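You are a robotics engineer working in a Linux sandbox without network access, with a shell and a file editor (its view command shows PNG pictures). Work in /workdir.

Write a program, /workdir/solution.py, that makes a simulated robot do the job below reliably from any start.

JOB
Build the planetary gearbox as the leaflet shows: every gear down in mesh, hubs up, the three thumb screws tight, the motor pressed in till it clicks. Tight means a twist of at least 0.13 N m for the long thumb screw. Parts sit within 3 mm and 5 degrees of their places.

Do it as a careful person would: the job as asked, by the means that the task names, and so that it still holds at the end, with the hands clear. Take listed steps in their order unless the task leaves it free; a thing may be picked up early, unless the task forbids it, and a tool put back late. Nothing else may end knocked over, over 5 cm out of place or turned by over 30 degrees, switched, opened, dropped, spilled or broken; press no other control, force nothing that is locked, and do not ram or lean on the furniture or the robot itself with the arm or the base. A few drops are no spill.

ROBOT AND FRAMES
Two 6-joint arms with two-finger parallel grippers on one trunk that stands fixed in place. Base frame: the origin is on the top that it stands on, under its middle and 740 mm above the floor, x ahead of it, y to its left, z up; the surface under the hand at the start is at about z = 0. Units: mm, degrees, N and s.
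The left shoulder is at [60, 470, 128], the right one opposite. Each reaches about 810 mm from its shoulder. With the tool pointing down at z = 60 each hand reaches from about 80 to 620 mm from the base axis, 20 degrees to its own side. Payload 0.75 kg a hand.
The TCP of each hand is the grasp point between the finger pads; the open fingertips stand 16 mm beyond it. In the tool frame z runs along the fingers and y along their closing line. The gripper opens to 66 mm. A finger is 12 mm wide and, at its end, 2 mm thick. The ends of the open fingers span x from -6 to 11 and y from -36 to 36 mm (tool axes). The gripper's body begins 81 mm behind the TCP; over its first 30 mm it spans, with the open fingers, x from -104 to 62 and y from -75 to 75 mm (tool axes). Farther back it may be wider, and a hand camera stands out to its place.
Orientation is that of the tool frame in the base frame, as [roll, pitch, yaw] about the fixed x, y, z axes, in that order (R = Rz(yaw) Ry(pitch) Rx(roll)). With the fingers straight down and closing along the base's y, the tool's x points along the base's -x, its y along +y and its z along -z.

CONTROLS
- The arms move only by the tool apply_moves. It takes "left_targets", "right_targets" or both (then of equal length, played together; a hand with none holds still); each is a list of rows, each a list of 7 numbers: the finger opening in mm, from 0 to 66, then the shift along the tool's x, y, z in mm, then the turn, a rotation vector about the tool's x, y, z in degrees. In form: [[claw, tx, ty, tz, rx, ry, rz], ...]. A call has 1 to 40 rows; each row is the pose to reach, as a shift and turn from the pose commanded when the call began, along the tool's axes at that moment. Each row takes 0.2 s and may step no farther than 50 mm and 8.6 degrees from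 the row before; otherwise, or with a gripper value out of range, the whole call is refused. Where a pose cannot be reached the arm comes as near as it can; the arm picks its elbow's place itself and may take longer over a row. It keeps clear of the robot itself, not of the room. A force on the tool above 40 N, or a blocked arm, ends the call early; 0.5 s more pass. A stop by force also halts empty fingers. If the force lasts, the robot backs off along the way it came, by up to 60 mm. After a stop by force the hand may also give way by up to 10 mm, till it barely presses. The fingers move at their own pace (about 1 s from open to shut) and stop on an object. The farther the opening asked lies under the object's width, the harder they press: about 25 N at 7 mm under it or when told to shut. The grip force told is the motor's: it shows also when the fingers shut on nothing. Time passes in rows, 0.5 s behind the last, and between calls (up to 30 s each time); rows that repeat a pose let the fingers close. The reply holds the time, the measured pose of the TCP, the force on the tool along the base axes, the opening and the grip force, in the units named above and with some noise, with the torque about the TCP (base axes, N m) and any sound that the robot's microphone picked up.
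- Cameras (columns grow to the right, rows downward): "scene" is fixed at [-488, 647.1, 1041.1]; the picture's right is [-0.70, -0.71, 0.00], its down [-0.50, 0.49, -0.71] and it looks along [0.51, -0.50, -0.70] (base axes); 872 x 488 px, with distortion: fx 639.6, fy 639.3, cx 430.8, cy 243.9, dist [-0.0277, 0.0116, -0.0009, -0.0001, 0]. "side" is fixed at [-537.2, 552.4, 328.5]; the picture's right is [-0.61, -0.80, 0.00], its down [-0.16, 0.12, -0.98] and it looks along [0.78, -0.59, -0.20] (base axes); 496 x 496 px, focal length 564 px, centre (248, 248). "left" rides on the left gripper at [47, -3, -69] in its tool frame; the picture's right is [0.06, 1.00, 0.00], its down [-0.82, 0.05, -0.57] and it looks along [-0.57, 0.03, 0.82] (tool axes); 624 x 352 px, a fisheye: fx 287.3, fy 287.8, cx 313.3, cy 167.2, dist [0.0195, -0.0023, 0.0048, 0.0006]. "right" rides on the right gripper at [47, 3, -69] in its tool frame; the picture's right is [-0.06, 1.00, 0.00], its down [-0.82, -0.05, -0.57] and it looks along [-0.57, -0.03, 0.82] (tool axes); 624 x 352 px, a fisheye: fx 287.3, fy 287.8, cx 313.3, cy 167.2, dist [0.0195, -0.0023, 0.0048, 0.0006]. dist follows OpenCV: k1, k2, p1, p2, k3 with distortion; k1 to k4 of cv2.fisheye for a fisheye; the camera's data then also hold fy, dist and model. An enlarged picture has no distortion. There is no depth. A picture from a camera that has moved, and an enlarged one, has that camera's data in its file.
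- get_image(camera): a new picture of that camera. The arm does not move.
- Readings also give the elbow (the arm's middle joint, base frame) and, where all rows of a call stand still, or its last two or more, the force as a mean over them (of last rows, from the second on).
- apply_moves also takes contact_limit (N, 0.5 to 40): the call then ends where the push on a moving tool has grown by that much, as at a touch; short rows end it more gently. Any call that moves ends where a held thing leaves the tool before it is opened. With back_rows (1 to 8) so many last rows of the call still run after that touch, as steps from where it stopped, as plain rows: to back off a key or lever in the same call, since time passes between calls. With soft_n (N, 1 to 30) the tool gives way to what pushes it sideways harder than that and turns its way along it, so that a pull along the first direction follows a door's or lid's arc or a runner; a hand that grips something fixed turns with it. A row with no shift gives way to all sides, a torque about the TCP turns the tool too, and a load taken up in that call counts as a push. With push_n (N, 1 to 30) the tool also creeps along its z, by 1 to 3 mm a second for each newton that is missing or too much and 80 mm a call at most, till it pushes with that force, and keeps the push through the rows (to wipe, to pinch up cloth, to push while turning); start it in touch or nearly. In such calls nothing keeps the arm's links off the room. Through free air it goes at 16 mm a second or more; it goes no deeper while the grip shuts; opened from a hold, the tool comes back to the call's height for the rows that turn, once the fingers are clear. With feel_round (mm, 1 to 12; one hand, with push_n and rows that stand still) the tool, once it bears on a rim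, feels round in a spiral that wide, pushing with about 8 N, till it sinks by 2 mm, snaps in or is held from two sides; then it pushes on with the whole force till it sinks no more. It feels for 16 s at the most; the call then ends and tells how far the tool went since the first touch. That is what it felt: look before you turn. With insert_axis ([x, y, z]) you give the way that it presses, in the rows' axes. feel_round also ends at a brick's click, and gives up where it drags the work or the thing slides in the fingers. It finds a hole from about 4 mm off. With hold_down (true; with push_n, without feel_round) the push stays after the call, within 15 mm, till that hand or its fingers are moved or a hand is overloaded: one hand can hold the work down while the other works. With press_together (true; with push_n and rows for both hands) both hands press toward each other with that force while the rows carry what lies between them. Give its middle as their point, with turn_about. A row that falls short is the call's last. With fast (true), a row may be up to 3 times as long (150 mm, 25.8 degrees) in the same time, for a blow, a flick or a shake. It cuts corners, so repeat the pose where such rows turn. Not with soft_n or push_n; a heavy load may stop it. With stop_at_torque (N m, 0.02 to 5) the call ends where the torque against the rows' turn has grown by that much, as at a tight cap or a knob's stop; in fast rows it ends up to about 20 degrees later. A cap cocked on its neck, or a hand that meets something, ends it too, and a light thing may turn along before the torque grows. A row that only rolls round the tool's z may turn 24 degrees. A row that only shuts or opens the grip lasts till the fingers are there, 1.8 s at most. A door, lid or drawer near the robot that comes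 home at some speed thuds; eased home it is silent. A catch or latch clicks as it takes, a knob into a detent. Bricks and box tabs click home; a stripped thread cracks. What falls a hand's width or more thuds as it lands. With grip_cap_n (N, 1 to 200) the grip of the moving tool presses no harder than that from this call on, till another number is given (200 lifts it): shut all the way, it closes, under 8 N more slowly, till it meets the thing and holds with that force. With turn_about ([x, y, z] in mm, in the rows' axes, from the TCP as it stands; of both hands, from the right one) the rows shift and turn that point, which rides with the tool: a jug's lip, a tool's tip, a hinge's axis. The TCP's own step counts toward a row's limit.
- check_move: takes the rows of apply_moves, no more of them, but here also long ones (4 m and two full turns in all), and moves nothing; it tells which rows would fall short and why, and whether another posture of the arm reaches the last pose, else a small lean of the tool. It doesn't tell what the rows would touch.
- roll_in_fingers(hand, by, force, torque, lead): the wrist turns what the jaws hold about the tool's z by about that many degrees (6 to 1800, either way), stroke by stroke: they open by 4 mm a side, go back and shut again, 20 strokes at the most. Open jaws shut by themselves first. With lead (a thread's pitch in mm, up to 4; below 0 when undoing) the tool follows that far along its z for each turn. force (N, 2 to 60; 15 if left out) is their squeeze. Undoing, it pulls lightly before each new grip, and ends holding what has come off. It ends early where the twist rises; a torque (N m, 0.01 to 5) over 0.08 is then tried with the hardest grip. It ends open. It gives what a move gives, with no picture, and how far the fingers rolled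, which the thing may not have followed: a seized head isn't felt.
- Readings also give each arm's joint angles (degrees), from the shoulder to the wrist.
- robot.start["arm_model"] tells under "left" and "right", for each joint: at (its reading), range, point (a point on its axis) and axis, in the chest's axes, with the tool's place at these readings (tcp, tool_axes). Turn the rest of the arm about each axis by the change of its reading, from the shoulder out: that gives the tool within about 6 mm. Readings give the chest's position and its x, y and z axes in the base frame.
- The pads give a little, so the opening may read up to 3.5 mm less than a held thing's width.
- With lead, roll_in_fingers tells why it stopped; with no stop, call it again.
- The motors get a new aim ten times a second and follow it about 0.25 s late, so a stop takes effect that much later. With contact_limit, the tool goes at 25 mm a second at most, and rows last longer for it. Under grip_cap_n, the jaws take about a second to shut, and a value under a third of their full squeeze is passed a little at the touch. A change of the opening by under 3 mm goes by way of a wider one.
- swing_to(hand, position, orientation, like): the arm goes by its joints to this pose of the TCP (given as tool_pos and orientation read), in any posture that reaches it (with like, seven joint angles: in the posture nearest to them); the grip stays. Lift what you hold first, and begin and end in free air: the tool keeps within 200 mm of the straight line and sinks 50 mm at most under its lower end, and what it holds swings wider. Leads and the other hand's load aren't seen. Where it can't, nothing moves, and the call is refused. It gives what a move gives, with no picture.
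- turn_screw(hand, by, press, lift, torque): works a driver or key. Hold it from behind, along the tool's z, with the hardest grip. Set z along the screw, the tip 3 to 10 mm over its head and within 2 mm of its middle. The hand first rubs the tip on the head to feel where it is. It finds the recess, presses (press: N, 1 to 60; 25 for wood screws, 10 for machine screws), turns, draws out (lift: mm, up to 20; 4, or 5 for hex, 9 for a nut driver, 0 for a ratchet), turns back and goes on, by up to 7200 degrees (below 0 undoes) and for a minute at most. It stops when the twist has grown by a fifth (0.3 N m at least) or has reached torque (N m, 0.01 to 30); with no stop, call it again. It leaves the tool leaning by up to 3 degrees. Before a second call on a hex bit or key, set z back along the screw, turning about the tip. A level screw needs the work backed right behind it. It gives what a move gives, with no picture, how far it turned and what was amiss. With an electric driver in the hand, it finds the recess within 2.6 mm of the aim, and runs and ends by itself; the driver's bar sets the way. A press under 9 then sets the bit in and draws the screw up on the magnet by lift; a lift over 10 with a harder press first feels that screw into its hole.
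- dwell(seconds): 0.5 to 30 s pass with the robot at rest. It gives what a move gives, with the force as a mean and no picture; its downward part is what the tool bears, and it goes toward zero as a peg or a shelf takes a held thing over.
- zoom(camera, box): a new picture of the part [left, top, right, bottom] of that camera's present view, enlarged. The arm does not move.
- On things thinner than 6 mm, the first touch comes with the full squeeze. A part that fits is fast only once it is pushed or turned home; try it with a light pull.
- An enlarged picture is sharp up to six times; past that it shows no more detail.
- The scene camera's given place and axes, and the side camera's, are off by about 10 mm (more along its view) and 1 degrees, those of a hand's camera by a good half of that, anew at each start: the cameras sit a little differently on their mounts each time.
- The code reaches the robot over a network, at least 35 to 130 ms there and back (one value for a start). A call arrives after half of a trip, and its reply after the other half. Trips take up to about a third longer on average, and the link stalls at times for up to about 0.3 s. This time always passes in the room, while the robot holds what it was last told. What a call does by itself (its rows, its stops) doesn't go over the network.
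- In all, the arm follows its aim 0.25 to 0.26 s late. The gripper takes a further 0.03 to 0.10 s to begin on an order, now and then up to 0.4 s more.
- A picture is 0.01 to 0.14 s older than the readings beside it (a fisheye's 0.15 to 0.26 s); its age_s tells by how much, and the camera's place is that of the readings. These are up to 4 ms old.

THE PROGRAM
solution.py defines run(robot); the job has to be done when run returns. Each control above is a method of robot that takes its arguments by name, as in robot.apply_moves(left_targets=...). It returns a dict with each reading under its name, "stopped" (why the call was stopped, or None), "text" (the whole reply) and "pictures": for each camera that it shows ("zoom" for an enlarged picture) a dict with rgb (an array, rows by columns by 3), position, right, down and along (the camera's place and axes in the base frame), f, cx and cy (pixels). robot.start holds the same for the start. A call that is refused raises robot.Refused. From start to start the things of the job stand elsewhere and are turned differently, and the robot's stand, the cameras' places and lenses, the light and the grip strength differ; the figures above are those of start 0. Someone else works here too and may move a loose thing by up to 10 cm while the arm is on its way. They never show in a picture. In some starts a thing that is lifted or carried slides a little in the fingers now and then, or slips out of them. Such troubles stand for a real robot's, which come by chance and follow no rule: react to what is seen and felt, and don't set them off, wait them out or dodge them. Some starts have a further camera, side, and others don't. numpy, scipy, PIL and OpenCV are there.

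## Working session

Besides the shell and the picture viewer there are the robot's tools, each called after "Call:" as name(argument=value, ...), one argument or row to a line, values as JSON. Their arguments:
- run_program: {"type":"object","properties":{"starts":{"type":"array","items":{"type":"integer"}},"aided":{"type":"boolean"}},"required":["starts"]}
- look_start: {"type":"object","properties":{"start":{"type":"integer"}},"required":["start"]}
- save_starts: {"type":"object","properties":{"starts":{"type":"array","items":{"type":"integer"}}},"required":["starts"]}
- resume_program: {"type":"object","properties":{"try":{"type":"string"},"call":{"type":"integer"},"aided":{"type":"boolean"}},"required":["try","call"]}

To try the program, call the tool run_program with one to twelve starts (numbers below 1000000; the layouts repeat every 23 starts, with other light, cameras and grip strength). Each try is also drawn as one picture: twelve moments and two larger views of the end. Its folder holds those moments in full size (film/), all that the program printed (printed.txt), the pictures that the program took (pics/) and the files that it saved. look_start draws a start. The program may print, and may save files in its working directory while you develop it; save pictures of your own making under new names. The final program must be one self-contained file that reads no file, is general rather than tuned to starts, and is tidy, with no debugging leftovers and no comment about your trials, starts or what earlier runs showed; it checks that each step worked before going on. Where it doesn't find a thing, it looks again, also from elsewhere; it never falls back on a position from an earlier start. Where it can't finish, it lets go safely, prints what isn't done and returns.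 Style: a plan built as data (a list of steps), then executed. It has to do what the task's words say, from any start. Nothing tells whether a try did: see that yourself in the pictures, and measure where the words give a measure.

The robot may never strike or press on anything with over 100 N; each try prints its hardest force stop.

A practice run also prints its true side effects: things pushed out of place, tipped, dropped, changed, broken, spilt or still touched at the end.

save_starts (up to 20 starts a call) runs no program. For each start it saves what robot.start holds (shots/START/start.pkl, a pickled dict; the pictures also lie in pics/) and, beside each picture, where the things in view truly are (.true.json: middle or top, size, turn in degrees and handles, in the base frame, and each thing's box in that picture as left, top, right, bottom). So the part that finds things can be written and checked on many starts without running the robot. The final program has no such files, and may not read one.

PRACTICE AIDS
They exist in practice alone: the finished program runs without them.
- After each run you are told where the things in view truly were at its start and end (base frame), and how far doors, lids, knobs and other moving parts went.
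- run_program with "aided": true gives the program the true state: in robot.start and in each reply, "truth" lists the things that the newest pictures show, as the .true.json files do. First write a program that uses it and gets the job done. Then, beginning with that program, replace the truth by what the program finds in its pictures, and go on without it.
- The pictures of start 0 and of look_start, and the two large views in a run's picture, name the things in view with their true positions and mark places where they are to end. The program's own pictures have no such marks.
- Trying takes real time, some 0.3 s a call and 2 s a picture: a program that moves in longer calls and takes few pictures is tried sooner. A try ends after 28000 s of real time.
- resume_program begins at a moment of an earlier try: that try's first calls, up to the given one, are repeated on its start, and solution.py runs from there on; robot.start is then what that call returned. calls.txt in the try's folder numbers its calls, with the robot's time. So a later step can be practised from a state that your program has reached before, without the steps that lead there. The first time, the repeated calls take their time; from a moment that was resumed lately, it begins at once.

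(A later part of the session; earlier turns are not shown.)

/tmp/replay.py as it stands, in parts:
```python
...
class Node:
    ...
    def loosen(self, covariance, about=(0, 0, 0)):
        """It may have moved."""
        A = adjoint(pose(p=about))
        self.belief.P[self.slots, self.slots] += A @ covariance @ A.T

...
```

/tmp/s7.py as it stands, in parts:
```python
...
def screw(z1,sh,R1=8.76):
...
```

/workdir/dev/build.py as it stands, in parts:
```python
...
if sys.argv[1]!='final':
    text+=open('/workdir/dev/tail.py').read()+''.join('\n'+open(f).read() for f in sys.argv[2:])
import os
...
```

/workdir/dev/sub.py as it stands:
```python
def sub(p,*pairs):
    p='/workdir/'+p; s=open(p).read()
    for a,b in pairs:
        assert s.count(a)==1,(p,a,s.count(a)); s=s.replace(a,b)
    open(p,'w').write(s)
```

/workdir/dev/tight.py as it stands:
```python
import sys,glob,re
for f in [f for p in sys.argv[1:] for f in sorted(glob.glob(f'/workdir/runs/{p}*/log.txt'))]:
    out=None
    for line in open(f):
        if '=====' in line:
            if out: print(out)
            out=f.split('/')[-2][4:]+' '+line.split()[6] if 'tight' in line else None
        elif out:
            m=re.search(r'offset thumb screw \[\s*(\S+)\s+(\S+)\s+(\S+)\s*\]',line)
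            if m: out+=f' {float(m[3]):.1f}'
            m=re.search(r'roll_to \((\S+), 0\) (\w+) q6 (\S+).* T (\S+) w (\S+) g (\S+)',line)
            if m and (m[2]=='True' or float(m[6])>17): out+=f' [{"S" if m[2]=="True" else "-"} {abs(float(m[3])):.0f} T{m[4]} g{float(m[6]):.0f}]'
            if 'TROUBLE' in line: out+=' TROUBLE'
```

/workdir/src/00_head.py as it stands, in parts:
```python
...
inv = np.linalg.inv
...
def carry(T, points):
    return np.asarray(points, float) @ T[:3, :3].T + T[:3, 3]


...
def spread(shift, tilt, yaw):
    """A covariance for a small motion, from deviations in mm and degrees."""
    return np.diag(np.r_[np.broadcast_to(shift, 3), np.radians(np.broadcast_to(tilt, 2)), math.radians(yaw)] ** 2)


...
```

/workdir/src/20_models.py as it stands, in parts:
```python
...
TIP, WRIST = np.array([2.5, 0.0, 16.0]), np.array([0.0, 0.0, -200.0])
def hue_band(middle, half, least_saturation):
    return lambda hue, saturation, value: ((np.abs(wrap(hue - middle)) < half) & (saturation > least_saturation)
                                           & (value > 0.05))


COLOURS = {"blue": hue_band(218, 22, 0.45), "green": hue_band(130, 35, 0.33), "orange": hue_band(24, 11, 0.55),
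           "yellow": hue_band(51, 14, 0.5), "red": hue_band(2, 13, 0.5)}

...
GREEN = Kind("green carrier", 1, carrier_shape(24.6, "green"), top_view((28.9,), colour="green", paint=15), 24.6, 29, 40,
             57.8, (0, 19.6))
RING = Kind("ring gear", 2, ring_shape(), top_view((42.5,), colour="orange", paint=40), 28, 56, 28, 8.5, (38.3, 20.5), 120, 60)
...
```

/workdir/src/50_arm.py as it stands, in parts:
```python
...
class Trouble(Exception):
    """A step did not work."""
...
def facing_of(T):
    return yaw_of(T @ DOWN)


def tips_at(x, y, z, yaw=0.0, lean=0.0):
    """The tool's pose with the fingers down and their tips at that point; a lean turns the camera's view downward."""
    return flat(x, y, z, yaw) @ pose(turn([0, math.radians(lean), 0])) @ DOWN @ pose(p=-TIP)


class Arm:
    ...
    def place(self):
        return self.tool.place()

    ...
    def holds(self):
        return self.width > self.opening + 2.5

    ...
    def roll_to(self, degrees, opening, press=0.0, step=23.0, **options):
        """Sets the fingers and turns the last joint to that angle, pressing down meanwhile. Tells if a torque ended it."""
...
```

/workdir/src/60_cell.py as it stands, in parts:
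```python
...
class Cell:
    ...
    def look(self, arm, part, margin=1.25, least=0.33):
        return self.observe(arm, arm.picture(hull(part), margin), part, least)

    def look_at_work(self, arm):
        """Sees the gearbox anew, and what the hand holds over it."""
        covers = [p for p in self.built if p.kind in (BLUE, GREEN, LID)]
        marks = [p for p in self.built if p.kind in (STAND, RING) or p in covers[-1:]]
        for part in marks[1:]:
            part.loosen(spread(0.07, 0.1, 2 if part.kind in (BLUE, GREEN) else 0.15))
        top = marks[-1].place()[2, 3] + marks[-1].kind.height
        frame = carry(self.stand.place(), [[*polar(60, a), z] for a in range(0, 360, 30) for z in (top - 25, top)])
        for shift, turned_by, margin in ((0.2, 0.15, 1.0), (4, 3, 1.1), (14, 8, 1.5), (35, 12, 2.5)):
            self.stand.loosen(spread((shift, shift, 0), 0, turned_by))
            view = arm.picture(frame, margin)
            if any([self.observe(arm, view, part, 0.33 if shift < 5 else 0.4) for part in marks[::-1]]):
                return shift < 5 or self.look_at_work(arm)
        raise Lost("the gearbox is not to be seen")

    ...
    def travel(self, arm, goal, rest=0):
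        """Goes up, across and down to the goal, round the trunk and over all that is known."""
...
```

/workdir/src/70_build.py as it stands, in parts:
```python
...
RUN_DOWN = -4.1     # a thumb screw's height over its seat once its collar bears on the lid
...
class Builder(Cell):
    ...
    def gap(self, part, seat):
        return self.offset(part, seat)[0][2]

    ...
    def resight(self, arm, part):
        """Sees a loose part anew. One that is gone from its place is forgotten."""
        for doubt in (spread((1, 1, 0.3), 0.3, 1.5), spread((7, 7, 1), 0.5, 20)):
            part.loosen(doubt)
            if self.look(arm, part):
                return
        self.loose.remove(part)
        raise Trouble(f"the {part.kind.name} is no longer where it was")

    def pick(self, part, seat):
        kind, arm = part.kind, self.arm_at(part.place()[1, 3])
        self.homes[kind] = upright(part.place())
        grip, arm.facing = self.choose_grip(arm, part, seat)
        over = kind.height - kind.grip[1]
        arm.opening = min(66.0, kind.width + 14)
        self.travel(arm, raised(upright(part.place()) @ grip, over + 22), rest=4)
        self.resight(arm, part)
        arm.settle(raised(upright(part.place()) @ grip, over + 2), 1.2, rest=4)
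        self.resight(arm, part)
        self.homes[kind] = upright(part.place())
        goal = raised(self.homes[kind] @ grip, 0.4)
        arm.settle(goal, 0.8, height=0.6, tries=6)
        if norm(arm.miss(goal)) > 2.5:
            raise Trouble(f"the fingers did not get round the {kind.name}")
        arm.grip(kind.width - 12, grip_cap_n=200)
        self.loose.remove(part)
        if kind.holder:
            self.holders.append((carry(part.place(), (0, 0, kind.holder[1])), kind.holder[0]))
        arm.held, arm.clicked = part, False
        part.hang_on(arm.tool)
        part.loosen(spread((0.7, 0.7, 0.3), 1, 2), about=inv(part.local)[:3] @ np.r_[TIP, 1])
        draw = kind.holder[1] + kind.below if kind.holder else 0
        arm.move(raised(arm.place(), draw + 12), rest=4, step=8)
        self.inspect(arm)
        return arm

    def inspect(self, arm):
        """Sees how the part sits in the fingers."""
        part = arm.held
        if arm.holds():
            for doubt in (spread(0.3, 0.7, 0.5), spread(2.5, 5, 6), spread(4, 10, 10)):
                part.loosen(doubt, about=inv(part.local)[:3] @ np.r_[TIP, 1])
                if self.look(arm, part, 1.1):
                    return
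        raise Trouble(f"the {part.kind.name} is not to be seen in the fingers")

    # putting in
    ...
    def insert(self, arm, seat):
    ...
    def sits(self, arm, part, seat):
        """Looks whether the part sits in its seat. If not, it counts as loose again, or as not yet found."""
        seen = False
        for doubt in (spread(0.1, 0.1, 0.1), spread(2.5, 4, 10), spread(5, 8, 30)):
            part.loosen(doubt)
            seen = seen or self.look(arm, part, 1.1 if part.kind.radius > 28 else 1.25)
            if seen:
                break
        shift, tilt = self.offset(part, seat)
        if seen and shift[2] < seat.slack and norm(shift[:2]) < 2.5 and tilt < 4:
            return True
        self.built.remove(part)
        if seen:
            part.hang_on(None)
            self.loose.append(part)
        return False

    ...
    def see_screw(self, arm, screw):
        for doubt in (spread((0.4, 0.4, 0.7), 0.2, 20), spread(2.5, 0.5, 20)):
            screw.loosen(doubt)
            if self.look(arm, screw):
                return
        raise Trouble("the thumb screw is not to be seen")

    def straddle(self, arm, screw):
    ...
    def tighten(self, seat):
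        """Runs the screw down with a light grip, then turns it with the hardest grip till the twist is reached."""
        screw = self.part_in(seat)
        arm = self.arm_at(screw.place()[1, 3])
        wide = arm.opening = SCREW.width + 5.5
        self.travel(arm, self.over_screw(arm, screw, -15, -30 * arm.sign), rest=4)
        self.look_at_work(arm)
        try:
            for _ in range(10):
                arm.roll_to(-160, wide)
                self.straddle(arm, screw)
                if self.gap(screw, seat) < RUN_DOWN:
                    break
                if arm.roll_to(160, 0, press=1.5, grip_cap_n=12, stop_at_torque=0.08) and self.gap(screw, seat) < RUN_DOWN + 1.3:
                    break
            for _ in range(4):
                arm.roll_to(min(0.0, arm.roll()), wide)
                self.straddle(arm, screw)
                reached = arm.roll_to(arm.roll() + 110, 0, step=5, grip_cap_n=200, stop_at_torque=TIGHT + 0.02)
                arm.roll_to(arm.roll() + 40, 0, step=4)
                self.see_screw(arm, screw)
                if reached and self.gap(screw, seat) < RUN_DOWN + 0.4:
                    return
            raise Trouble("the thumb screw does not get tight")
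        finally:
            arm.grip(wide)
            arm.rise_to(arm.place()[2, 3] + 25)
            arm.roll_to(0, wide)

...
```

```bash
cd /workdir; cat > /tmp/e1.py <<'EOF'
import sys; sys.path.insert(0,'/workdir/dev')
from sub import sub
sub('src/20_models.py',
 ('"yellow": hue_band(51, 14, 0.5)','"yellow": hue_band(51, 14, 0.38)'),
 ('57.8, (0, 19.6))','57.8, (0, 19.6), holder=(3, 8))'))
sub('src/60_cell.py',
 ('''    def look_at_work(self, arm):''','''    def seek(self, arm, part, doubts, margin=1.25, about=(0, 0, 0)):
        """Looks for the part at its place, and then farther and farther from it."""
        for doubt in doubts:
            part.loosen(doubt, about)
            if self.look(arm, part, margin):
                return True
        return False

    def look_at_work(self, arm):'''))
sub('src/70_build.py',
 ('''        for doubt in (spread((1, 1, 0.3), 0.3, 1.5), spread((7, 7, 1), 0.5, 20)):
            part.loosen(doubt)
            if self.look(arm, part):
                return
        self.loose.remove(part)
        raise Trouble(f"the {part.kind.name} is no longer where it was")
''','''        if not self.seek(arm, part, (spread((1, 1, 0.3), 0.3, 1.5), spread((7, 7, 1), 0.5, 20))):
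            self.loose.remove(part)
            raise Trouble(f"the {part.kind.name} is no longer where it was")
'''),
 ('''        part = arm.held
        if arm.holds():
            for doubt in (spread(0.3, 0.7, 0.5), spread(2.5, 5, 6), spread(4, 10, 10)):
                part.loosen(doubt, about=inv(part.local)[:3] @ np.r_[TIP, 1])
                if self.look(arm, part, 1.1):
                    return
        raise Trouble(f"the {part.kind.name} is not to be seen in the fingers")
''','''        part, doubts = arm.held, (spread(0.3, 0.7, 0.5), spread(2.5, 5, 6), spread(4, 10, 10))
        if not (arm.holds() and self.seek(arm, part, doubts, 1.1, carry(inv(part.local), TIP))):
            raise Trouble(f"the {part.kind.name} is not to be seen in the fingers")
'''),
 ('about=inv(part.local)[:3] @ np.r_[TIP, 1])\n        draw','about=carry(inv(part.local), TIP))\n        draw'),
 ('''        seen = False
        for doubt in (spread(0.1, 0.1, 0.1), spread(2.5, 4, 10), spread(5, 8, 30)):
            part.loosen(doubt)
            seen = seen or self.look(arm, part, 1.1 if part.kind.radius > 28 else 1.25)
            if seen:
                break
''','''        margin = 1.1 if part.kind.radius > 28 else 1.25
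        seen = self.look(arm, part, margin)
        if not seen:
            self.travel(arm, tips_at(*carry(part.place(), (0, 0, part.kind.height + 18)), facing_of(arm.place())), rest=4)
            seen = self.seek(arm, part, (spread(0.1, 0.1, 0.1), spread(2.5, 4, 10), spread(5, 8, 30)), margin)
'''),
 ('''        for doubt in (spread((0.4, 0.4, 0.7), 0.2, 20), spread(2.5, 0.5, 20)):
            screw.loosen(doubt)
            if self.look(arm, screw):
                return
        raise Trouble("the thumb screw is not to be seen")
''','''        if not self.seek(arm, screw, (spread((0.4, 0.4, 0.7), 0.2, 20), spread(2.5, 0.5, 20))):
            raise Trouble("the thumb screw is not to be seen")
'''),
 ('''                if self.gap(screw, seat) < RUN_DOWN:
                    break
                if arm.roll_to(160, 0, press=1.5, grip_cap_n=12, stop_at_torque=0.08) and self.gap(screw, seat) < RUN_DOWN + 1.3:
                    break
''','''                left = self.gap(screw, seat) - RUN_DOWN
                if left < 0:
                    break
                if arm.roll_to(160, 0, 1.5, 23 if left > 0.9 else 12, grip_cap_n=16, stop_at_torque=0.07) and left < 1.3:
                    break
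'''))
EOF
python3 /tmp/e1.py && python3 dev/build.py dev dev/x_steps.py && timeout 200 python3 dev/mock.py | tail -3; python3 dev/tight.py 023 | head -60
```

```text
/workdir/solution.py 1843 lines
The gearbox is built.
cpu 21
ok
start10 1 -0.5 -1.2 -2.0 -3.0 -3.7 [S 66 T-0.02 g10] [S 8 T-0.09 g32] [- 46 T0.17 g32] -4.6
start10 2 -0.9 -1.0 -2.0 -2.9 -3.8 [S 62 T-0.06 g10] [S 10 T-0.13 g32] [- 47 T0.24 g32] -4.5
start10 3 -0.6 -1.4 -2.2 -3.2 -4.0 [S 83 T-0.03 g9] [S 26 T-0.15 g32] [- 64 T0.24 g32] -4.4
start12 1 -0.4 -1.0 -1.9 -2.7 -3.7 [S 48 T-0.06 g10] [S 16 T-0.1 g23] [- 54 T0.2 g23] -4.7
start12 2 -0.5 -1.3 -2.0 -2.8 -3.8 [S 44 T-0.05 g11] [S 15 T-0.1 g23] [- 53 T0.18 g23] -4.4
start12 3 -0.5 -1.1 -1.9 -2.9 -3.5 [S 46 T-0.02 g11] [S 21 T-0.08 g23] [- 59 T0.18 g23] -4.4
start14 1 -0.5 -1.3 -2.3 -3.4 -3.8 [S 28 T-0.03 g10] [S 4 T-0.13 g32] [- 41 T0.3 g33] -4.7
start14 2 -0.7 -1.2 -2.1 -3.0 -3.9 [S 47 T-0.02 g10] [S 18 T-0.13 g33] [- 56 T0.1 g33] -4.4
start14 3 -0.6 -1.2 -2.0 -2.8 -3.6 [S 52 T-0.06 g9] [S 9 T-0.18 g33] [- 47 T0.22 g33] -4.6
start15 1 -0.6 -1.2 -2.0 -3.0 -3.8 [S 57 T0.0 g10] [S 8 T-0.09 g34] [- 46 T0.28 g33] -4.2
start15 2 -0.7 -1.3 -2.1 -2.8 -3.8 [S 82 T-0.02 g10] [S 9 T-0.13 g33] [- 46 T0.22 g33] -4.3
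start15 3 -0.4 -1.0 -1.9 -2.6 -3.6 -4.2 [S 148 T-0.08 g33] [- 111 T0.24 g33] -4.5
start16 1 -0.7 -1.2 -1.8 -2.8 -3.6 [S 71 T0.0 g10] [S 11 T-0.15 g34] [- 49 T0.15 g33] -4.6
start16 2 -0.8 -1.4 -2.2 -2.8 -3.6 [S 76 T0.01 g9] [S 17 T-0.14 g33] [- 55 T0.16 g33] -4.5
start16 3 -0.7 -1.2 -2.3 -3.1 -3.8 [S 38 T-0.06 g10] [S 9 T-0.16 g33] [- 47 T0.13 g33] -4.7
start17 1 -0.7 -1.4 -2.2 -3.1 -4.0 [S 37 T-0.04 g9] [S 14 T-0.14 g33] [- 52 T0.13 g33] -4.6
start17 2 -0.8 -1.4 -2.3 -3.1 -3.8 TROUBLE -4.5 [S 152 T-0.1 g33] [- 115 T0.27 g33] -4.7
start17 3 -0.7 -1.4 -2.2 -3.1 -3.7 [S 18 T-0.03 g10] [S 8 T-0.11 g33] [- 46 T0.15 g33] -4.7
start18 1 -0.8 -1.2 -2.2 -3.1 -3.9 [S 48 T-0.07 g10] [S 18 T-0.1 g33] [- 56 T0.21 g33] -4.9
start18 2 -0.6 -1.0 -1.8 -2.5 -3.5 [S 33 T-0.02 g9] [S 11 T-0.1 g33] [- 49 T0.21 g33] -4.3
start18 3 -0.7 -1.4 -2.1 -2.9 -3.8 TROUBLE -4.3 [S 149 T-0.12 g33] [- 112 T0.25 g33] -4.6
start19 1 -0.6 -1.2 -1.9 -2.7 -3.6 [S 93 T0.01 g10] [S 7 T-0.18 g33] [- 44 T0.17 g33] -4.5
start19 2 -0.4 -1.0 -1.8 -2.7 -3.4 [S 61 T-0.03 g10] [S 9 T-0.05 g33] [- 47 T0.24 g33] -4.4
start19 3 -0.6 -1.2 -2.0 -2.9 -3.8 [S 60 T-0.03 g11] [S 8 T-0.08 g33] [- 46 T0.27 g33] -4.5
start8 1 -0.5 -1.9 -2.2 -2.7 -3.8 [S 42 T-0.01 g9] [S 28 T-0.1 g29] [- 65 T0.19 g29] -4.4
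start8 2 -0.4 -0.7 -1.7 -2.3 -3.3 [S 33 T-0.05 g10] [S 8 T-0.16 g29] [- 46 T0.12 g29] -4.2
start8 3 -0.7 -1.3 -2.0 -3.1 -4.0 [S 29 T-0.05 g11] [S 24 T-0.16 g30] [- 62 T0.13 g29] -4.5
start9 1 -0.4 -0.8 -1.9 -3.0 -3.9 [S 36 T-0.02 g10] [S 5 T-0.15 g33] [- 43 T0.08 g34] -4.5
start9 2 -0.8 -1.1 -1.9 -2.6 -3.7 [S 71 T-0.08 g10] [S 25 T-0.14 g33] [- 62 T0.21 g33] -4.5
start9 3 -0.7 -1.5 -2.1 -3.1 -3.6 [S 101 T-0.04 g9] [S 11 T-0.11 g33] [- 49 T0.16 g33] -4.7
```

Call:
run_program(
  starts=[20,21,22,23,24,25,26,27,28,29,30,31],
)

```text
start 20: the program ran to its end; ended at 1037 s after 610 calls; force stops 0; side effects: none; picture: runs/024_start20/film.png
truly, at the start (base frame, mm): gearbox stand middle [153.0, -5.0, 20.0], turned -84.0 degrees; wide ball bearing middle [25.0, 140.0, 13.0], turned -90.0 degrees; blue planet carrier middle [45.0, 330.0, 33.0], turned -90.0 degrees; green planet carrier middle [45.0, 230.0, 29.0], turned -90.0 degrees; orange ring gear middle [180.0, 308.0, 23.0], turned -90.0 degrees; yellow planet gear middle [73.0, -132.0, 18.0], turned -90.0 degrees; yellow planet gear middle [73.0, -192.0, 18.0], turned -83.0 degrees; yellow planet gear middle [73.0, -252.0, 18.0], turned -76.0 degrees; orange ring gear middle [180.0, 172.0, 23.0], turned -90.0 degrees; yellow planet gear middle [13.0, -132.0, 18.0], turned -90.0 degrees; yellow planet gear middle [13.0, -192.0, 18.0], turned -83.0 degrees; yellow planet gear middle [13.0, -252.0, 18.0], turned -76.0 degrees; red sun gear middle [87.0, 140.0, 24.0], turned -90.0 degrees; grey gearbox lid middle [187.0, -168.0, 32.0], turned -90.0 degrees; long thumb screw middle [145.0, -348.0, 63.0], turned -90.0 degrees; long thumb screw middle [83.0, -348.0, 63.0], turned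 -90.0 degrees
truly, at the end (base frame, mm): gearbox stand middle [154.0, -8.0, 20.0], turned -86.0 degrees; wide ball bearing middle [154.0, -8.0, 40.0], turned -85.0 degrees; blue planet carrier middle [154.0, -8.0, 42.0], turned -27.0 degrees; green planet carrier middle [154.0, -8.0, 71.0], turned -143.0 degrees; orange ring gear middle [161.0, -7.0, 70.0], turned -86.0 degrees; yellow planet gear middle [140.0, 12.0, 59.0], turned -87.0 degrees; yellow planet gear middle [178.0, -6.0, 59.0], turned -87.0 degrees; yellow planet gear middle [140.0, 11.0, 84.0], turned -62.0 degrees; orange ring gear middle [161.0, -7.0, 45.0], turned -86.0 degrees; yellow planet gear middle [143.0, -29.0, 59.0], turned -86.0 degrees; yellow planet gear middle [178.0, -5.0, 84.0], turned -92.0 degrees; yellow planet gear middle [145.0, -30.0, 84.0], turned -63.0 degrees; red sun gear middle [154.0, -8.0, 91.0], turned -103.0 degrees; grey gearbox lid middle [164.0, -7.0, 103.0], turned -86.0 degrees; long thumb screw middle [202.0, -5.0, 79.0], turned -40.0 degrees; long thumb screw middle [127.0, 32.0, 79.0], turned -30.0 degrees
The gearbox is built.
cpu 91

start 21: the program ran to its end; ended at 1241 s after 701 calls; force stops 0; side effects: none; picture: runs/024_start21/film.png
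truly, at the start (base frame, mm): gearbox stand middle [157.0, 0.0, 20.0], turned -87.0 degrees; wide ball bearing middle [25.0, 140.0, 13.0], turned -90.0 degrees; blue planet carrier middle [45.0, 330.0, 33.0], turned -90.0 degrees; green planet carrier middle [45.0, 230.0, 29.0], turned -90.0 degrees; orange ring gear middle [180.0, 308.0, 23.0], turned -90.0 degrees; yellow planet gear middle [73.0, -142.0, 18.0], turned -88.0 degrees; yellow planet gear middle [75.0, -202.0, 18.0], turned -81.0 degrees; yellow planet gear middle [77.0, -262.0, 18.0], turned -75.0 degrees; orange ring gear middle [180.0, 172.0, 23.0], turned -90.0 degrees; yellow planet gear middle [13.0, -145.0, 18.0], turned -88.0 degrees; yellow planet gear middle [15.0, -204.0, 18.0], turned -82.0 degrees; yellow planet gear middle [17.0, -264.0, 18.0], turned -75.0 degrees; red sun gear middle [87.0, 140.0, 24.0], turned -90.0 degrees; grey gearbox lid middle [189.0, -174.0, 32.0], turned -89.0 degrees; long thumb screw middle [151.0, -352.0, 63.0], turned -90.0 degrees; long thumb screw middle [89.0, -353.0, 63.0], turned -89.0 degrees
truly, at the end (base frame, mm): gearbox stand middle [156.0, 1.0, 20.0], turned -85.0 degrees; wide ball bearing middle [156.0, 1.0, 40.0], turned -87.0 degrees; blue planet carrier middle [156.0, 1.0, 42.0], turned -27.0 degrees; green planet carrier middle [156.0, 1.0, 71.0], turned -35.0 degrees; orange ring gear middle [163.0, 1.0, 70.0], turned -85.0 degrees; yellow planet gear middle [143.0, 21.0, 59.0], turned -79.0 degrees; yellow planet gear middle [180.0, 2.0, 59.0], turned -81.0 degrees; yellow planet gear middle [143.0, -19.0, 84.0], turned -65.0 degrees; orange ring gear middle [163.0, 1.0, 45.0], turned -85.0 degrees; yellow planet gear middle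 [145.0, -21.0, 59.0], turned -81.0 degrees; yellow planet gear middle [146.0, 22.0, 84.0], turned -63.0 degrees; yellow planet gear middle [180.0, -1.0, 84.0], turned -68.0 degrees; red sun gear middle [156.0, 1.0, 91.0], turned -95.0 degrees; grey gearbox lid middle [166.0, 1.0, 103.0], turned -85.0 degrees; long thumb screw middle [204.0, 5.0, 79.0], turned -87.0 degrees; long thumb screw middle [129.0, 40.0, 79.0], turned -33.0 degrees
The gearbox is built.
cpu 99

start 22: the program ran to its end; ended at 1261 s after 727 calls; force stops 0; side effects: none; picture: runs/024_start22/film.png
truly, at the start (base frame, mm): gearbox stand middle [164.0, 1.0, 20.0], turned -83.0 degrees; wide ball bearing middle [25.0, 140.0, 13.0], turned -90.0 degrees; blue planet carrier middle [45.0, 330.0, 33.0], turned -90.0 degrees; green planet carrier middle [45.0, 230.0, 29.0], turned -90.0 degrees; orange ring gear middle [180.0, 308.0, 23.0], turned -90.0 degrees; yellow planet gear middle [70.0, -138.0, 18.0], turned -93.0 degrees; yellow planet gear middle [67.0, -198.0, 18.0], turned -86.0 degrees; yellow planet gear middle [64.0, -258.0, 18.0], turned -79.0 degrees; orange ring gear middle [180.0, 172.0, 23.0], turned -90.0 degrees; yellow planet gear middle [10.0, -135.0, 18.0], turned -93.0 degrees; yellow planet gear middle [7.0, -195.0, 18.0], turned -86.0 degrees; yellow planet gear middle [4.0, -255.0, 18.0], turned -79.0 degrees; red sun gear middle [87.0, 140.0, 24.0], turned -90.0 degrees; grey gearbox lid middle [182.0, -179.0, 32.0], turned -93.0 degrees; long thumb screw middle [132.0, -357.0, 63.0], turned -93.0 degrees; long thumb screw middle [70.0, -354.0, 63.0], turned -93.0 degrees
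truly, at the end (base frame, mm): gearbox stand middle [164.0, 1.0, 20.0], turned -82.0 degrees; wide ball bearing middle [165.0, 1.0, 40.0], turned -80.0 degrees; blue planet carrier middle [165.0, 0.0, 42.0], turned -22.0 degrees; green planet carrier middle [165.0, 0.0, 71.0], turned -139.0 degrees; orange ring gear middle [171.0, 2.0, 70.0], turned -82.0 degrees; yellow planet gear middle [150.0, 19.0, 59.0], turned -83.0 degrees; yellow planet gear middle [188.0, 4.0, 59.0], turned -81.0 degrees; yellow planet gear middle [149.0, 18.0, 84.0], turned -88.0 degrees; orange ring gear middle [171.0, 2.0, 45.0], turned -82.0 degrees; yellow planet gear middle [156.0, -22.0, 59.0], turned -83.0 degrees; yellow planet gear middle [188.0, 5.0, 84.0], turned -85.0 degrees; yellow planet gear middle [157.0, -22.0, 84.0], turned -89.0 degrees; red sun gear middle [165.0, 1.0, 91.0], turned -72.0 degrees; grey gearbox lid middle [174.0, 2.0, 103.0], turned -82.0 degrees; long thumb screw middle [212.0, 7.0, 79.0], turned -25.0 degrees; long thumb screw middle [135.0, 39.0, 79.0], turned -17.0 degrees
The gearbox is built.
cpu 99

start 23: the program ran to its end; ended at 1205 s after 665 calls; force stops 0; side effects: none; picture: runs/024_start23/film.png
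truly, at the start (base frame, mm): gearbox stand middle [195.0, -3.0, 20.0], turned -95.0 degrees; wide ball bearing middle [75.0, 140.0, 13.0], turned -90.0 degrees; blue planet carrier middle [95.0, 330.0, 33.0], turned -90.0 degrees; green planet carrier middle [95.0, 230.0, 29.0], turned -90.0 degrees; orange ring gear middle [230.0, 308.0, 23.0], turned -90.0 degrees; yellow planet gear middle [123.0, -144.0, 18.0], turned -94.0 degrees; yellow planet gear middle [119.0, -204.0, 18.0], turned -87.0 degrees; yellow planet gear middle [115.0, -264.0, 18.0], turned -80.0 degrees; orange ring gear middle [230.0, 172.0, 23.0], turned -90.0 degrees; yellow planet gear middle [63.0, -140.0, 18.0], turned -94.0 degrees; yellow planet gear middle [59.0, -200.0, 18.0], turned -87.0 degrees; yellow planet gear middle [55.0, -260.0, 18.0], turned -81.0 degrees; red sun gear middle [137.0, 140.0, 24.0], turned -90.0 degrees; grey gearbox lid middle [234.0, -188.0, 32.0], turned -94.0 degrees; long thumb screw middle [180.0, -363.0, 63.0], turned -94.0 degrees; long thumb screw middle [118.0, -359.0, 63.0], turned -94.0 degrees
truly, at the end (base frame, mm): gearbox stand middle [196.0, -4.0, 20.0], turned -95.0 degrees; wide ball bearing middle [196.0, -4.0, 40.0], turned -82.0 degrees; blue planet carrier middle [196.0, -3.0, 42.0], turned -37.0 degrees; green planet carrier middle [196.0, -4.0, 71.0], turned -43.0 degrees; orange ring gear middle [202.0, -4.0, 70.0], turned -95.0 degrees; yellow planet gear middle [187.0, 18.0, 59.0], turned -90.0 degrees; yellow planet gear middle [219.0, -7.0, 59.0], turned -91.0 degrees; yellow planet gear middle [179.0, -21.0, 84.0], turned -79.0 degrees; orange ring gear middle [202.0, -4.0, 45.0], turned -95.0 degrees; yellow planet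 gear middle [181.0, -22.0, 59.0], turned -92.0 degrees; yellow planet gear middle [189.0, 19.0, 84.0], turned -79.0 degrees; yellow planet gear middle [219.0, -9.0, 84.0], turned -78.0 degrees; red sun gear middle [196.0, -3.0, 91.0], turned -100.0 degrees; grey gearbox lid middle [205.0, -4.0, 103.0], turned -95.0 degrees; long thumb screw middle [243.0, -8.0, 79.0], turned -41.0 degrees; long thumb screw middle [175.0, 40.0, 79.0], turned 2.0 degrees
The gearbox is built.
cpu 96

start 24: the program ran to its end; ended at 1073 s after 609 calls; force stops 0; side effects: none; picture: runs/024_start24/film.png
truly, at the start (base frame, mm): gearbox stand middle [164.0, 3.0, 20.0], turned -99.0 degrees; wide ball bearing middle [75.0, 140.0, 13.0], turned -90.0 degrees; blue planet carrier middle [95.0, 330.0, 33.0], turned -90.0 degrees; green planet carrier middle [95.0, 230.0, 29.0], turned -90.0 degrees; orange ring gear middle [230.0, 308.0, 23.0], turned -90.0 degrees; yellow planet gear middle [123.0, -132.0, 18.0], turned -90.0 degrees; yellow planet gear middle [123.0, -192.0, 18.0], turned -83.0 degrees; yellow planet gear middle [123.0, -252.0, 18.0], turned -76.0 degrees; orange ring gear middle [230.0, 172.0, 23.0], turned -90.0 degrees; yellow planet gear middle [63.0, -132.0, 18.0], turned -90.0 degrees; yellow planet gear middle [63.0, -192.0, 18.0], turned -83.0 degrees; yellow planet gear middle [63.0, -252.0, 18.0], turned -76.0 degrees; red sun gear middle [137.0, 140.0, 24.0], turned -90.0 degrees; grey gearbox lid middle [237.0, -168.0, 32.0], turned -90.0 degrees; long thumb screw middle [195.0, -348.0, 63.0], turned -90.0 degrees; long thumb screw middle [133.0, -348.0, 63.0], turned -90.0 degrees
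truly, at the end (base frame, mm): gearbox stand middle [163.0, 2.0, 20.0], turned -99.0 degrees; wide ball bearing middle [163.0, 2.0, 40.0], turned -84.0 degrees; blue planet carrier middle [163.0, 3.0, 42.0], turned -40.0 degrees; green planet carrier middle [163.0, 3.0, 71.0], turned -38.0 degrees; orange ring gear middle [169.0, 2.0, 70.0], turned -99.0 degrees; yellow planet gear middle [155.0, 25.0, 59.0], turned -99.0 degrees; yellow planet gear middle [187.0, -2.0, 59.0], turned -100.0 degrees; yellow planet gear middle [148.0, -16.0, 84.0], turned -72.0 degrees; orange ring gear middle [170.0, 1.0, 45.0], turned -99.0 degrees; yellow planet gear middle [148.0, -16.0, 59.0], turned -100.0 degrees; yellow planet gear middle [154.0, 25.0, 84.0], turned -103.0 degrees; yellow planet gear middle [186.0, 0.0, 84.0], turned -74.0 degrees; red sun gear middle [163.0, 3.0, 91.0], turned -90.0 degrees; grey gearbox lid middle [172.0, 1.0, 103.0], turned -99.0 degrees; long thumb screw middle [146.0, 47.0, 79.0], turned -12.0 degrees; long thumb screw middle [210.0, -6.0, 79.0], turned -36.0 degrees
The gearbox is built.
cpu 92

start 25: the program ran to its end; ended at 1199 s after 672 calls; force stops 0; side effects: none; picture: runs/024_start25/film.png
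truly, at the start (base frame, mm): gearbox stand middle [227.0, -7.0, 20.0], turned -95.0 degrees; wide ball bearing middle [75.0, 140.0, 13.0], turned -90.0 degrees; blue planet carrier middle [95.0, 330.0, 33.0], turned -90.0 degrees; green planet carrier middle [95.0, 230.0, 29.0], turned -90.0 degrees; orange ring gear middle [230.0, 308.0, 23.0], turned -90.0 degrees; yellow planet gear middle [132.0, -152.0, 18.0], turned -89.0 degrees; yellow planet gear middle [133.0, -211.0, 18.0], turned -83.0 degrees; yellow planet gear middle [134.0, -271.0, 18.0], turned -75.0 degrees; orange ring gear middle [230.0, 172.0, 23.0], turned -90.0 degrees; yellow planet gear middle [71.0, -154.0, 18.0], turned -89.0 degrees; yellow planet gear middle [74.0, -211.0, 18.0], turned -82.0 degrees; yellow planet gear middle [75.0, -271.0, 18.0], turned -76.0 degrees; red sun gear middle [137.0, 140.0, 24.0], turned -90.0 degrees; grey gearbox lid middle [249.0, -184.0, 32.0], turned -90.0 degrees; long thumb screw middle [209.0, -362.0, 63.0], turned -91.0 degrees; long thumb screw middle [147.0, -361.0, 63.0], turned -93.0 degrees
truly, at the end (base frame, mm): gearbox stand middle [225.0, -8.0, 20.0], turned -95.0 degrees; wide ball bearing middle [226.0, -9.0, 40.0], turned -79.0 degrees; blue planet carrier middle [226.0, -9.0, 42.0], turned -37.0 degrees; green planet carrier middle [226.0, -9.0, 71.0], turned -41.0 degrees; orange ring gear middle [232.0, -9.0, 70.0], turned -95.0 degrees; yellow planet gear middle [216.0, 13.0, 59.0], turned -90.0 degrees; yellow planet gear middle [249.0, -12.0, 59.0], turned -90.0 degrees; yellow planet gear middle [210.0, -27.0, 84.0], turned -83.0 degrees; orange ring gear middle [232.0, -9.0, 45.0], turned -95.0 degrees; yellow planet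 gear middle [211.0, -28.0, 59.0], turned -92.0 degrees; yellow planet gear middle [218.0, 14.0, 84.0], turned -80.0 degrees; yellow planet gear middle [249.0, -13.0, 84.0], turned -79.0 degrees; red sun gear middle [226.0, -8.0, 91.0], turned -92.0 degrees; grey gearbox lid middle [235.0, -9.0, 103.0], turned -95.0 degrees; long thumb screw middle [273.0, -12.0, 79.0], turned -41.0 degrees; long thumb screw middle [205.0, 35.0, 79.0], turned 3.0 degrees
The gearbox is built.
cpu 95

start 26: the program ran to its end; ended at 1092 s after 639 calls; force stops 0; side effects: none; picture: runs/024_start26/film.png
truly, at the start (base frame, mm): gearbox stand middle [145.0, 4.0, 20.0], turned -89.0 degrees; wide ball bearing middle [25.0, 140.0, 13.0], turned -90.0 degrees; blue planet carrier middle [45.0, 330.0, 33.0], turned -90.0 degrees; green planet carrier middle [45.0, 230.0, 29.0], turned -90.0 degrees; orange ring gear middle [180.0, 308.0, 23.0], turned -90.0 degrees; yellow planet gear middle [67.0, -140.0, 18.0], turned -87.0 degrees; yellow planet gear middle [70.0, -199.0, 18.0], turned -81.0 degrees; yellow planet gear middle [72.0, -259.0, 18.0], turned -74.0 degrees; orange ring gear middle [180.0, 172.0, 23.0], turned -90.0 degrees; yellow planet gear middle [7.0, -143.0, 18.0], turned -88.0 degrees; yellow planet gear middle [10.0, -202.0, 18.0], turned -80.0 degrees; yellow planet gear middle [12.0, -262.0, 18.0], turned -74.0 degrees; red sun gear middle [87.0, 140.0, 24.0], turned -90.0 degrees; grey gearbox lid middle [182.0, -170.0, 32.0], turned -88.0 degrees; long thumb screw middle [148.0, -351.0, 63.0], turned -87.0 degrees; long thumb screw middle [86.0, -354.0, 63.0], turned -88.0 degrees
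truly, at the end (base frame, mm): gearbox stand middle [145.0, 5.0, 20.0], turned -89.0 degrees; wide ball bearing middle [144.0, 5.0, 40.0], turned -87.0 degrees; blue planet carrier middle [144.0, 5.0, 42.0], turned -31.0 degrees; green planet carrier middle [144.0, 5.0, 71.0], turned -35.0 degrees; orange ring gear middle [151.0, 5.0, 70.0], turned -89.0 degrees; yellow planet gear middle [133.0, 26.0, 59.0], turned -87.0 degrees; yellow planet gear middle [168.0, 5.0, 59.0], turned -86.0 degrees; yellow planet gear middle [131.0, -14.0, 84.0], turned -75.0 degrees; orange ring gear middle [152.0, 5.0, 45.0], turned -89.0 degrees; yellow planet gear middle [132.0, -15.0, 59.0], turned -86.0 degrees; yellow planet gear middle [134.0, 27.0, 84.0], turned -77.0 degrees; yellow planet gear middle [168.0, 3.0, 84.0], turned -77.0 degrees; red sun gear middle [144.0, 5.0, 91.0], turned -86.0 degrees; grey gearbox lid middle [154.0, 5.0, 103.0], turned -89.0 degrees; long thumb screw middle [193.0, 6.0, 79.0], turned -30.0 degrees; long thumb screw middle [120.0, 46.0, 79.0], turned -17.0 degrees
The gearbox is built.
cpu 88

start 27: the program ran to its end; ended at 1025 s after 601 calls; force stops 0; side effects: none; picture: runs/024_start27/film.png
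truly, at the start (base frame, mm): gearbox stand middle [160.0, 0.0, 20.0], turned -92.0 degrees; wide ball bearing middle [75.0, 140.0, 13.0], turned -90.0 degrees; blue planet carrier middle [95.0, 330.0, 33.0], turned -90.0 degrees; green planet carrier middle [95.0, 230.0, 29.0], turned -90.0 degrees; orange ring gear middle [230.0, 308.0, 23.0], turned -90.0 degrees; yellow planet gear middle [128.0, -151.0, 18.0], turned -89.0 degrees; yellow planet gear middle [129.0, -211.0, 18.0], turned -82.0 degrees; yellow planet gear middle [132.0, -269.0, 18.0], turned -75.0 degrees; orange ring gear middle [230.0, 172.0, 23.0], turned -90.0 degrees; yellow planet gear middle [67.0, -153.0, 18.0], turned -88.0 degrees; yellow planet gear middle [69.0, -213.0, 18.0], turned -81.0 degrees; yellow planet gear middle [71.0, -271.0, 18.0], turned -75.0 degrees; red sun gear middle [137.0, 140.0, 24.0], turned -90.0 degrees; grey gearbox lid middle [244.0, -183.0, 32.0], turned -89.0 degrees; long thumb screw middle [207.0, -363.0, 63.0], turned -89.0 degrees; long thumb screw middle [145.0, -362.0, 63.0], turned -91.0 degrees
truly, at the end (base frame, mm): gearbox stand middle [160.0, 0.0, 20.0], turned -92.0 degrees; wide ball bearing middle [160.0, 0.0, 40.0], turned -91.0 degrees; blue planet carrier middle [160.0, 0.0, 42.0], turned -32.0 degrees; green planet carrier middle [160.0, -1.0, 71.0], turned -37.0 degrees; orange ring gear middle [166.0, 0.0, 70.0], turned -92.0 degrees; yellow planet gear middle [149.0, 21.0, 59.0], turned -89.0 degrees; yellow planet gear middle [184.0, -1.0, 59.0], turned -89.0 degrees; yellow planet gear middle [146.0, -20.0, 84.0], turned -82.0 degrees; orange ring gear middle [166.0, 0.0, 45.0], turned -92.0 degrees; yellow planet gear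 middle [147.0, -20.0, 59.0], turned -90.0 degrees; yellow planet gear middle [150.0, 21.0, 84.0], turned -83.0 degrees; yellow planet gear middle [183.0, -3.0, 84.0], turned -81.0 degrees; red sun gear middle [160.0, 0.0, 91.0], turned -79.0 degrees; grey gearbox lid middle [169.0, 0.0, 103.0], turned -92.0 degrees; long thumb screw middle [137.0, 42.0, 79.0], turned -25.0 degrees; long thumb screw middle [208.0, -1.0, 79.0], turned -22.0 degrees
The gearbox is built.
cpu 94

start 28: the program ran to its end; ended at 1207 s after 663 calls; force stops 0; side effects: none; picture: runs/024_start28/film.png
truly, at the start (base frame, mm): gearbox stand middle [145.0, 3.0, 20.0], turned -81.0 degrees; wide ball bearing middle [25.0, 140.0, 13.0], turned -90.0 degrees; blue planet carrier middle [45.0, 330.0, 33.0], turned -90.0 degrees; green planet carrier middle [45.0, 230.0, 29.0], turned -90.0 degrees; orange ring gear middle [180.0, 308.0, 23.0], turned -90.0 degrees; yellow planet gear middle [73.0, -132.0, 18.0], turned -90.0 degrees; yellow planet gear middle [73.0, -192.0, 18.0], turned -83.0 degrees; yellow planet gear middle [73.0, -252.0, 18.0], turned -76.0 degrees; orange ring gear middle [180.0, 172.0, 23.0], turned -90.0 degrees; yellow planet gear middle [13.0, -132.0, 18.0], turned -90.0 degrees; yellow planet gear middle [13.0, -192.0, 18.0], turned -83.0 degrees; yellow planet gear middle [13.0, -252.0, 18.0], turned -76.0 degrees; red sun gear middle [87.0, 140.0, 24.0], turned -90.0 degrees; grey gearbox lid middle [187.0, -168.0, 32.0], turned -90.0 degrees; long thumb screw middle [145.0, -348.0, 63.0], turned -90.0 degrees; long thumb screw middle [83.0, -348.0, 63.0], turned -90.0 degrees
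truly, at the end (base frame, mm): gearbox stand middle [144.0, 3.0, 20.0], turned -81.0 degrees; wide ball bearing middle [144.0, 3.0, 40.0], turned -81.0 degrees; blue planet carrier middle [144.0, 3.0, 42.0], turned -22.0 degrees; green planet carrier middle [144.0, 3.0, 71.0], turned -143.0 degrees; orange ring gear middle [150.0, 4.0, 70.0], turned -82.0 degrees; yellow planet gear middle [129.0, 21.0, 59.0], turned -80.0 degrees; yellow planet gear middle [167.0, 6.0, 59.0], turned -81.0 degrees; yellow planet gear middle [129.0, 22.0, 84.0], turned -79.0 degrees; orange ring gear middle [150.0, 4.0, 45.0], turned -82.0 degrees; yellow planet gear middle [135.0, -19.0, 59.0], turned -82.0 degrees; yellow planet gear middle [167.0, 6.0, 84.0], turned -80.0 degrees; yellow planet gear middle [134.0, -19.0, 84.0], turned -79.0 degrees; red sun gear middle [144.0, 3.0, 91.0], turned -88.0 degrees; grey gearbox lid middle [153.0, 4.0, 103.0], turned -82.0 degrees; long thumb screw middle [191.0, 10.0, 79.0], turned -47.0 degrees; long thumb screw middle [114.0, 40.0, 79.0], turned -58.0 degrees
The gearbox is built.
cpu 95

start 29: the program ran to its end; ended at 1056 s after 617 calls; force stops 0; side effects: none; picture: runs/024_start29/film.png
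truly, at the start (base frame, mm): gearbox stand middle [174.0, -2.0, 20.0], turned -80.0 degrees; wide ball bearing middle [75.0, 140.0, 13.0], turned -90.0 degrees; blue planet carrier middle [95.0, 330.0, 33.0], turned -90.0 degrees; green planet carrier middle [95.0, 230.0, 29.0], turned -90.0 degrees; orange ring gear middle [230.0, 308.0, 23.0], turned -90.0 degrees; yellow planet gear middle [128.0, -134.0, 18.0], turned -92.0 degrees; yellow planet gear middle [126.0, -194.0, 18.0], turned -85.0 degrees; yellow planet gear middle [124.0, -254.0, 18.0], turned -78.0 degrees; orange ring gear middle [230.0, 172.0, 23.0], turned -90.0 degrees; yellow planet gear middle [68.0, -132.0, 18.0], turned -92.0 degrees; yellow planet gear middle [66.0, -192.0, 18.0], turned -85.0 degrees; yellow planet gear middle [64.0, -252.0, 18.0], turned -78.0 degrees; red sun gear middle [137.0, 140.0, 24.0], turned -90.0 degrees; grey gearbox lid middle [240.0, -174.0, 32.0], turned -92.0 degrees; long thumb screw middle [192.0, -353.0, 63.0], turned -92.0 degrees; long thumb screw middle [130.0, -351.0, 63.0], turned -92.0 degrees
truly, at the end (base frame, mm): gearbox stand middle [175.0, -1.0, 20.0], turned -79.0 degrees; wide ball bearing middle [174.0, -1.0, 40.0], turned -81.0 degrees; blue planet carrier middle [174.0, -1.0, 42.0], turned -22.0 degrees; green planet carrier middle [174.0, -1.0, 71.0], turned -33.0 degrees; orange ring gear middle [181.0, 1.0, 70.0], turned -79.0 degrees; yellow planet gear middle [160.0, 18.0, 59.0], turned -75.0 degrees; yellow planet gear middle [198.0, 3.0, 59.0], turned -72.0 degrees; yellow planet gear middle [161.0, -21.0, 84.0], turned -82.0 degrees; orange ring gear middle [181.0, 0.0, 45.0], turned -79.0 degrees; yellow planet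 gear middle [165.0, -23.0, 59.0], turned -74.0 degrees; yellow planet gear middle [163.0, 21.0, 84.0], turned -85.0 degrees; yellow planet gear middle [198.0, -2.0, 84.0], turned -81.0 degrees; red sun gear middle [175.0, -1.0, 91.0], turned -103.0 degrees; grey gearbox lid middle [184.0, 1.0, 103.0], turned -79.0 degrees; long thumb screw middle [144.0, 36.0, 79.0], turned -26.0 degrees; long thumb screw middle [222.0, 8.0, 79.0], turned -23.0 degrees
The gearbox is built.
cpu 88

start 30: the program ran to its end; ended at 1064 s after 628 calls; force stops 0; side effects: none; picture: runs/024_start30/film.png
truly, at the start (base frame, mm): gearbox stand middle [133.0, -7.0, 20.0], turned -88.0 degrees; wide ball bearing middle [25.0, 140.0, 13.0], turned -90.0 degrees; blue planet carrier middle [45.0, 330.0, 33.0], turned -90.0 degrees; green planet carrier middle [45.0, 230.0, 29.0], turned -90.0 degrees; orange ring gear middle [180.0, 308.0, 23.0], turned -90.0 degrees; yellow planet gear middle [75.0, -129.0, 18.0], turned -91.0 degrees; yellow planet gear middle [74.0, -189.0, 18.0], turned -84.0 degrees; yellow planet gear middle [73.0, -249.0, 18.0], turned -77.0 degrees; orange ring gear middle [180.0, 172.0, 23.0], turned -90.0 degrees; yellow planet gear middle [15.0, -127.0, 18.0], turned -91.0 degrees; yellow planet gear middle [14.0, -187.0, 18.0], turned -84.0 degrees; yellow planet gear middle [13.0, -247.0, 18.0], turned -77.0 degrees; red sun gear middle [87.0, 140.0, 24.0], turned -90.0 degrees; grey gearbox lid middle [188.0, -167.0, 32.0], turned -91.0 degrees; long thumb screw middle [142.0, -346.0, 63.0], turned -91.0 degrees; long thumb screw middle [80.0, -345.0, 63.0], turned -91.0 degrees
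truly, at the end (base frame, mm): gearbox stand middle [135.0, -12.0, 20.0], turned -91.0 degrees; wide ball bearing middle [135.0, -12.0, 40.0], turned -91.0 degrees; blue planet carrier middle [135.0, -12.0, 42.0], turned -33.0 degrees; green planet carrier middle [135.0, -12.0, 71.0], turned -40.0 degrees; orange ring gear middle [142.0, -12.0, 70.0], turned -91.0 degrees; yellow planet gear middle [124.0, 9.0, 59.0], turned -87.0 degrees; yellow planet gear middle [158.0, -14.0, 59.0], turned -88.0 degrees; yellow planet gear middle [119.0, -31.0, 84.0], turned -76.0 degrees; orange ring gear middle [142.0, -12.0, 45.0], turned -91.0 degrees; yellow planet gear middle [122.0, -32.0, 59.0], turned -88.0 degrees; yellow planet gear middle [126.0, 10.0, 84.0], turned -76.0 degrees; yellow planet gear middle [158.0, -16.0, 84.0], turned -76.0 degrees; red sun gear middle [135.0, -12.0, 91.0], turned -91.0 degrees; grey gearbox lid middle [145.0, -12.0, 103.0], turned -91.0 degrees; long thumb screw middle [183.0, -13.0, 79.0], turned -63.0 degrees; long thumb screw middle [112.0, 30.0, 79.0], turned -37.0 degrees
The gearbox is built.
cpu 93

start 31: the program ran to its end; ended at 1159 s after 644 calls; force stops 0; side effects: none; picture: runs/024_start31/film.png
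truly, at the start (base frame, mm): gearbox stand middle [170.0, -5.0, 20.0], turned -95.0 degrees; wide ball bearing middle [75.0, 140.0, 13.0], turned -90.0 degrees; blue planet carrier middle [95.0, 330.0, 33.0], turned -90.0 degrees; green planet carrier middle [95.0, 230.0, 29.0], turned -90.0 degrees; orange ring gear middle [230.0, 308.0, 23.0], turned -90.0 degrees; yellow planet gear middle [123.0, -132.0, 18.0], turned -90.0 degrees; yellow planet gear middle [123.0, -192.0, 18.0], turned -83.0 degrees; yellow planet gear middle [123.0, -252.0, 18.0], turned -76.0 degrees; orange ring gear middle [230.0, 172.0, 23.0], turned -90.0 degrees; yellow planet gear middle [63.0, -132.0, 18.0], turned -90.0 degrees; yellow planet gear middle [63.0, -192.0, 18.0], turned -83.0 degrees; yellow planet gear middle [63.0, -252.0, 18.0], turned -76.0 degrees; red sun gear middle [137.0, 140.0, 24.0], turned -90.0 degrees; grey gearbox lid middle [237.0, -168.0, 32.0], turned -90.0 degrees; long thumb screw middle [195.0, -348.0, 63.0], turned -90.0 degrees; long thumb screw middle [133.0, -348.0, 63.0], turned -90.0 degrees
truly, at the end (base frame, mm): gearbox stand middle [170.0, -5.0, 20.0], turned -96.0 degrees; wide ball bearing middle [170.0, -6.0, 40.0], turned -81.0 degrees; blue planet carrier middle [171.0, -6.0, 42.0], turned -37.0 degrees; green planet carrier middle [170.0, -6.0, 71.0], turned -42.0 degrees; orange ring gear middle [177.0, -6.0, 70.0], turned -96.0 degrees; yellow planet gear middle [161.0, 16.0, 59.0], turned -93.0 degrees; yellow planet gear middle [194.0, -8.0, 59.0], turned -93.0 degrees; yellow planet gear middle [154.0, -23.0, 84.0], turned -83.0 degrees; orange ring gear middle [177.0, -6.0, 45.0], turned -96.0 degrees; yellow planet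 gear middle [156.0, -25.0, 59.0], turned -94.0 degrees; yellow planet gear middle [163.0, 17.0, 84.0], turned -83.0 degrees; yellow planet gear middle [194.0, -11.0, 84.0], turned -82.0 degrees; red sun gear middle [170.0, -6.0, 91.0], turned -89.0 degrees; grey gearbox lid middle [180.0, -6.0, 103.0], turned -96.0 degrees; long thumb screw middle [151.0, 38.0, 79.0], turned -26.0 degrees; long thumb screw middle [218.0, -10.0, 79.0], turned -52.0 degrees
The gearbox is built.
cpu 97
```

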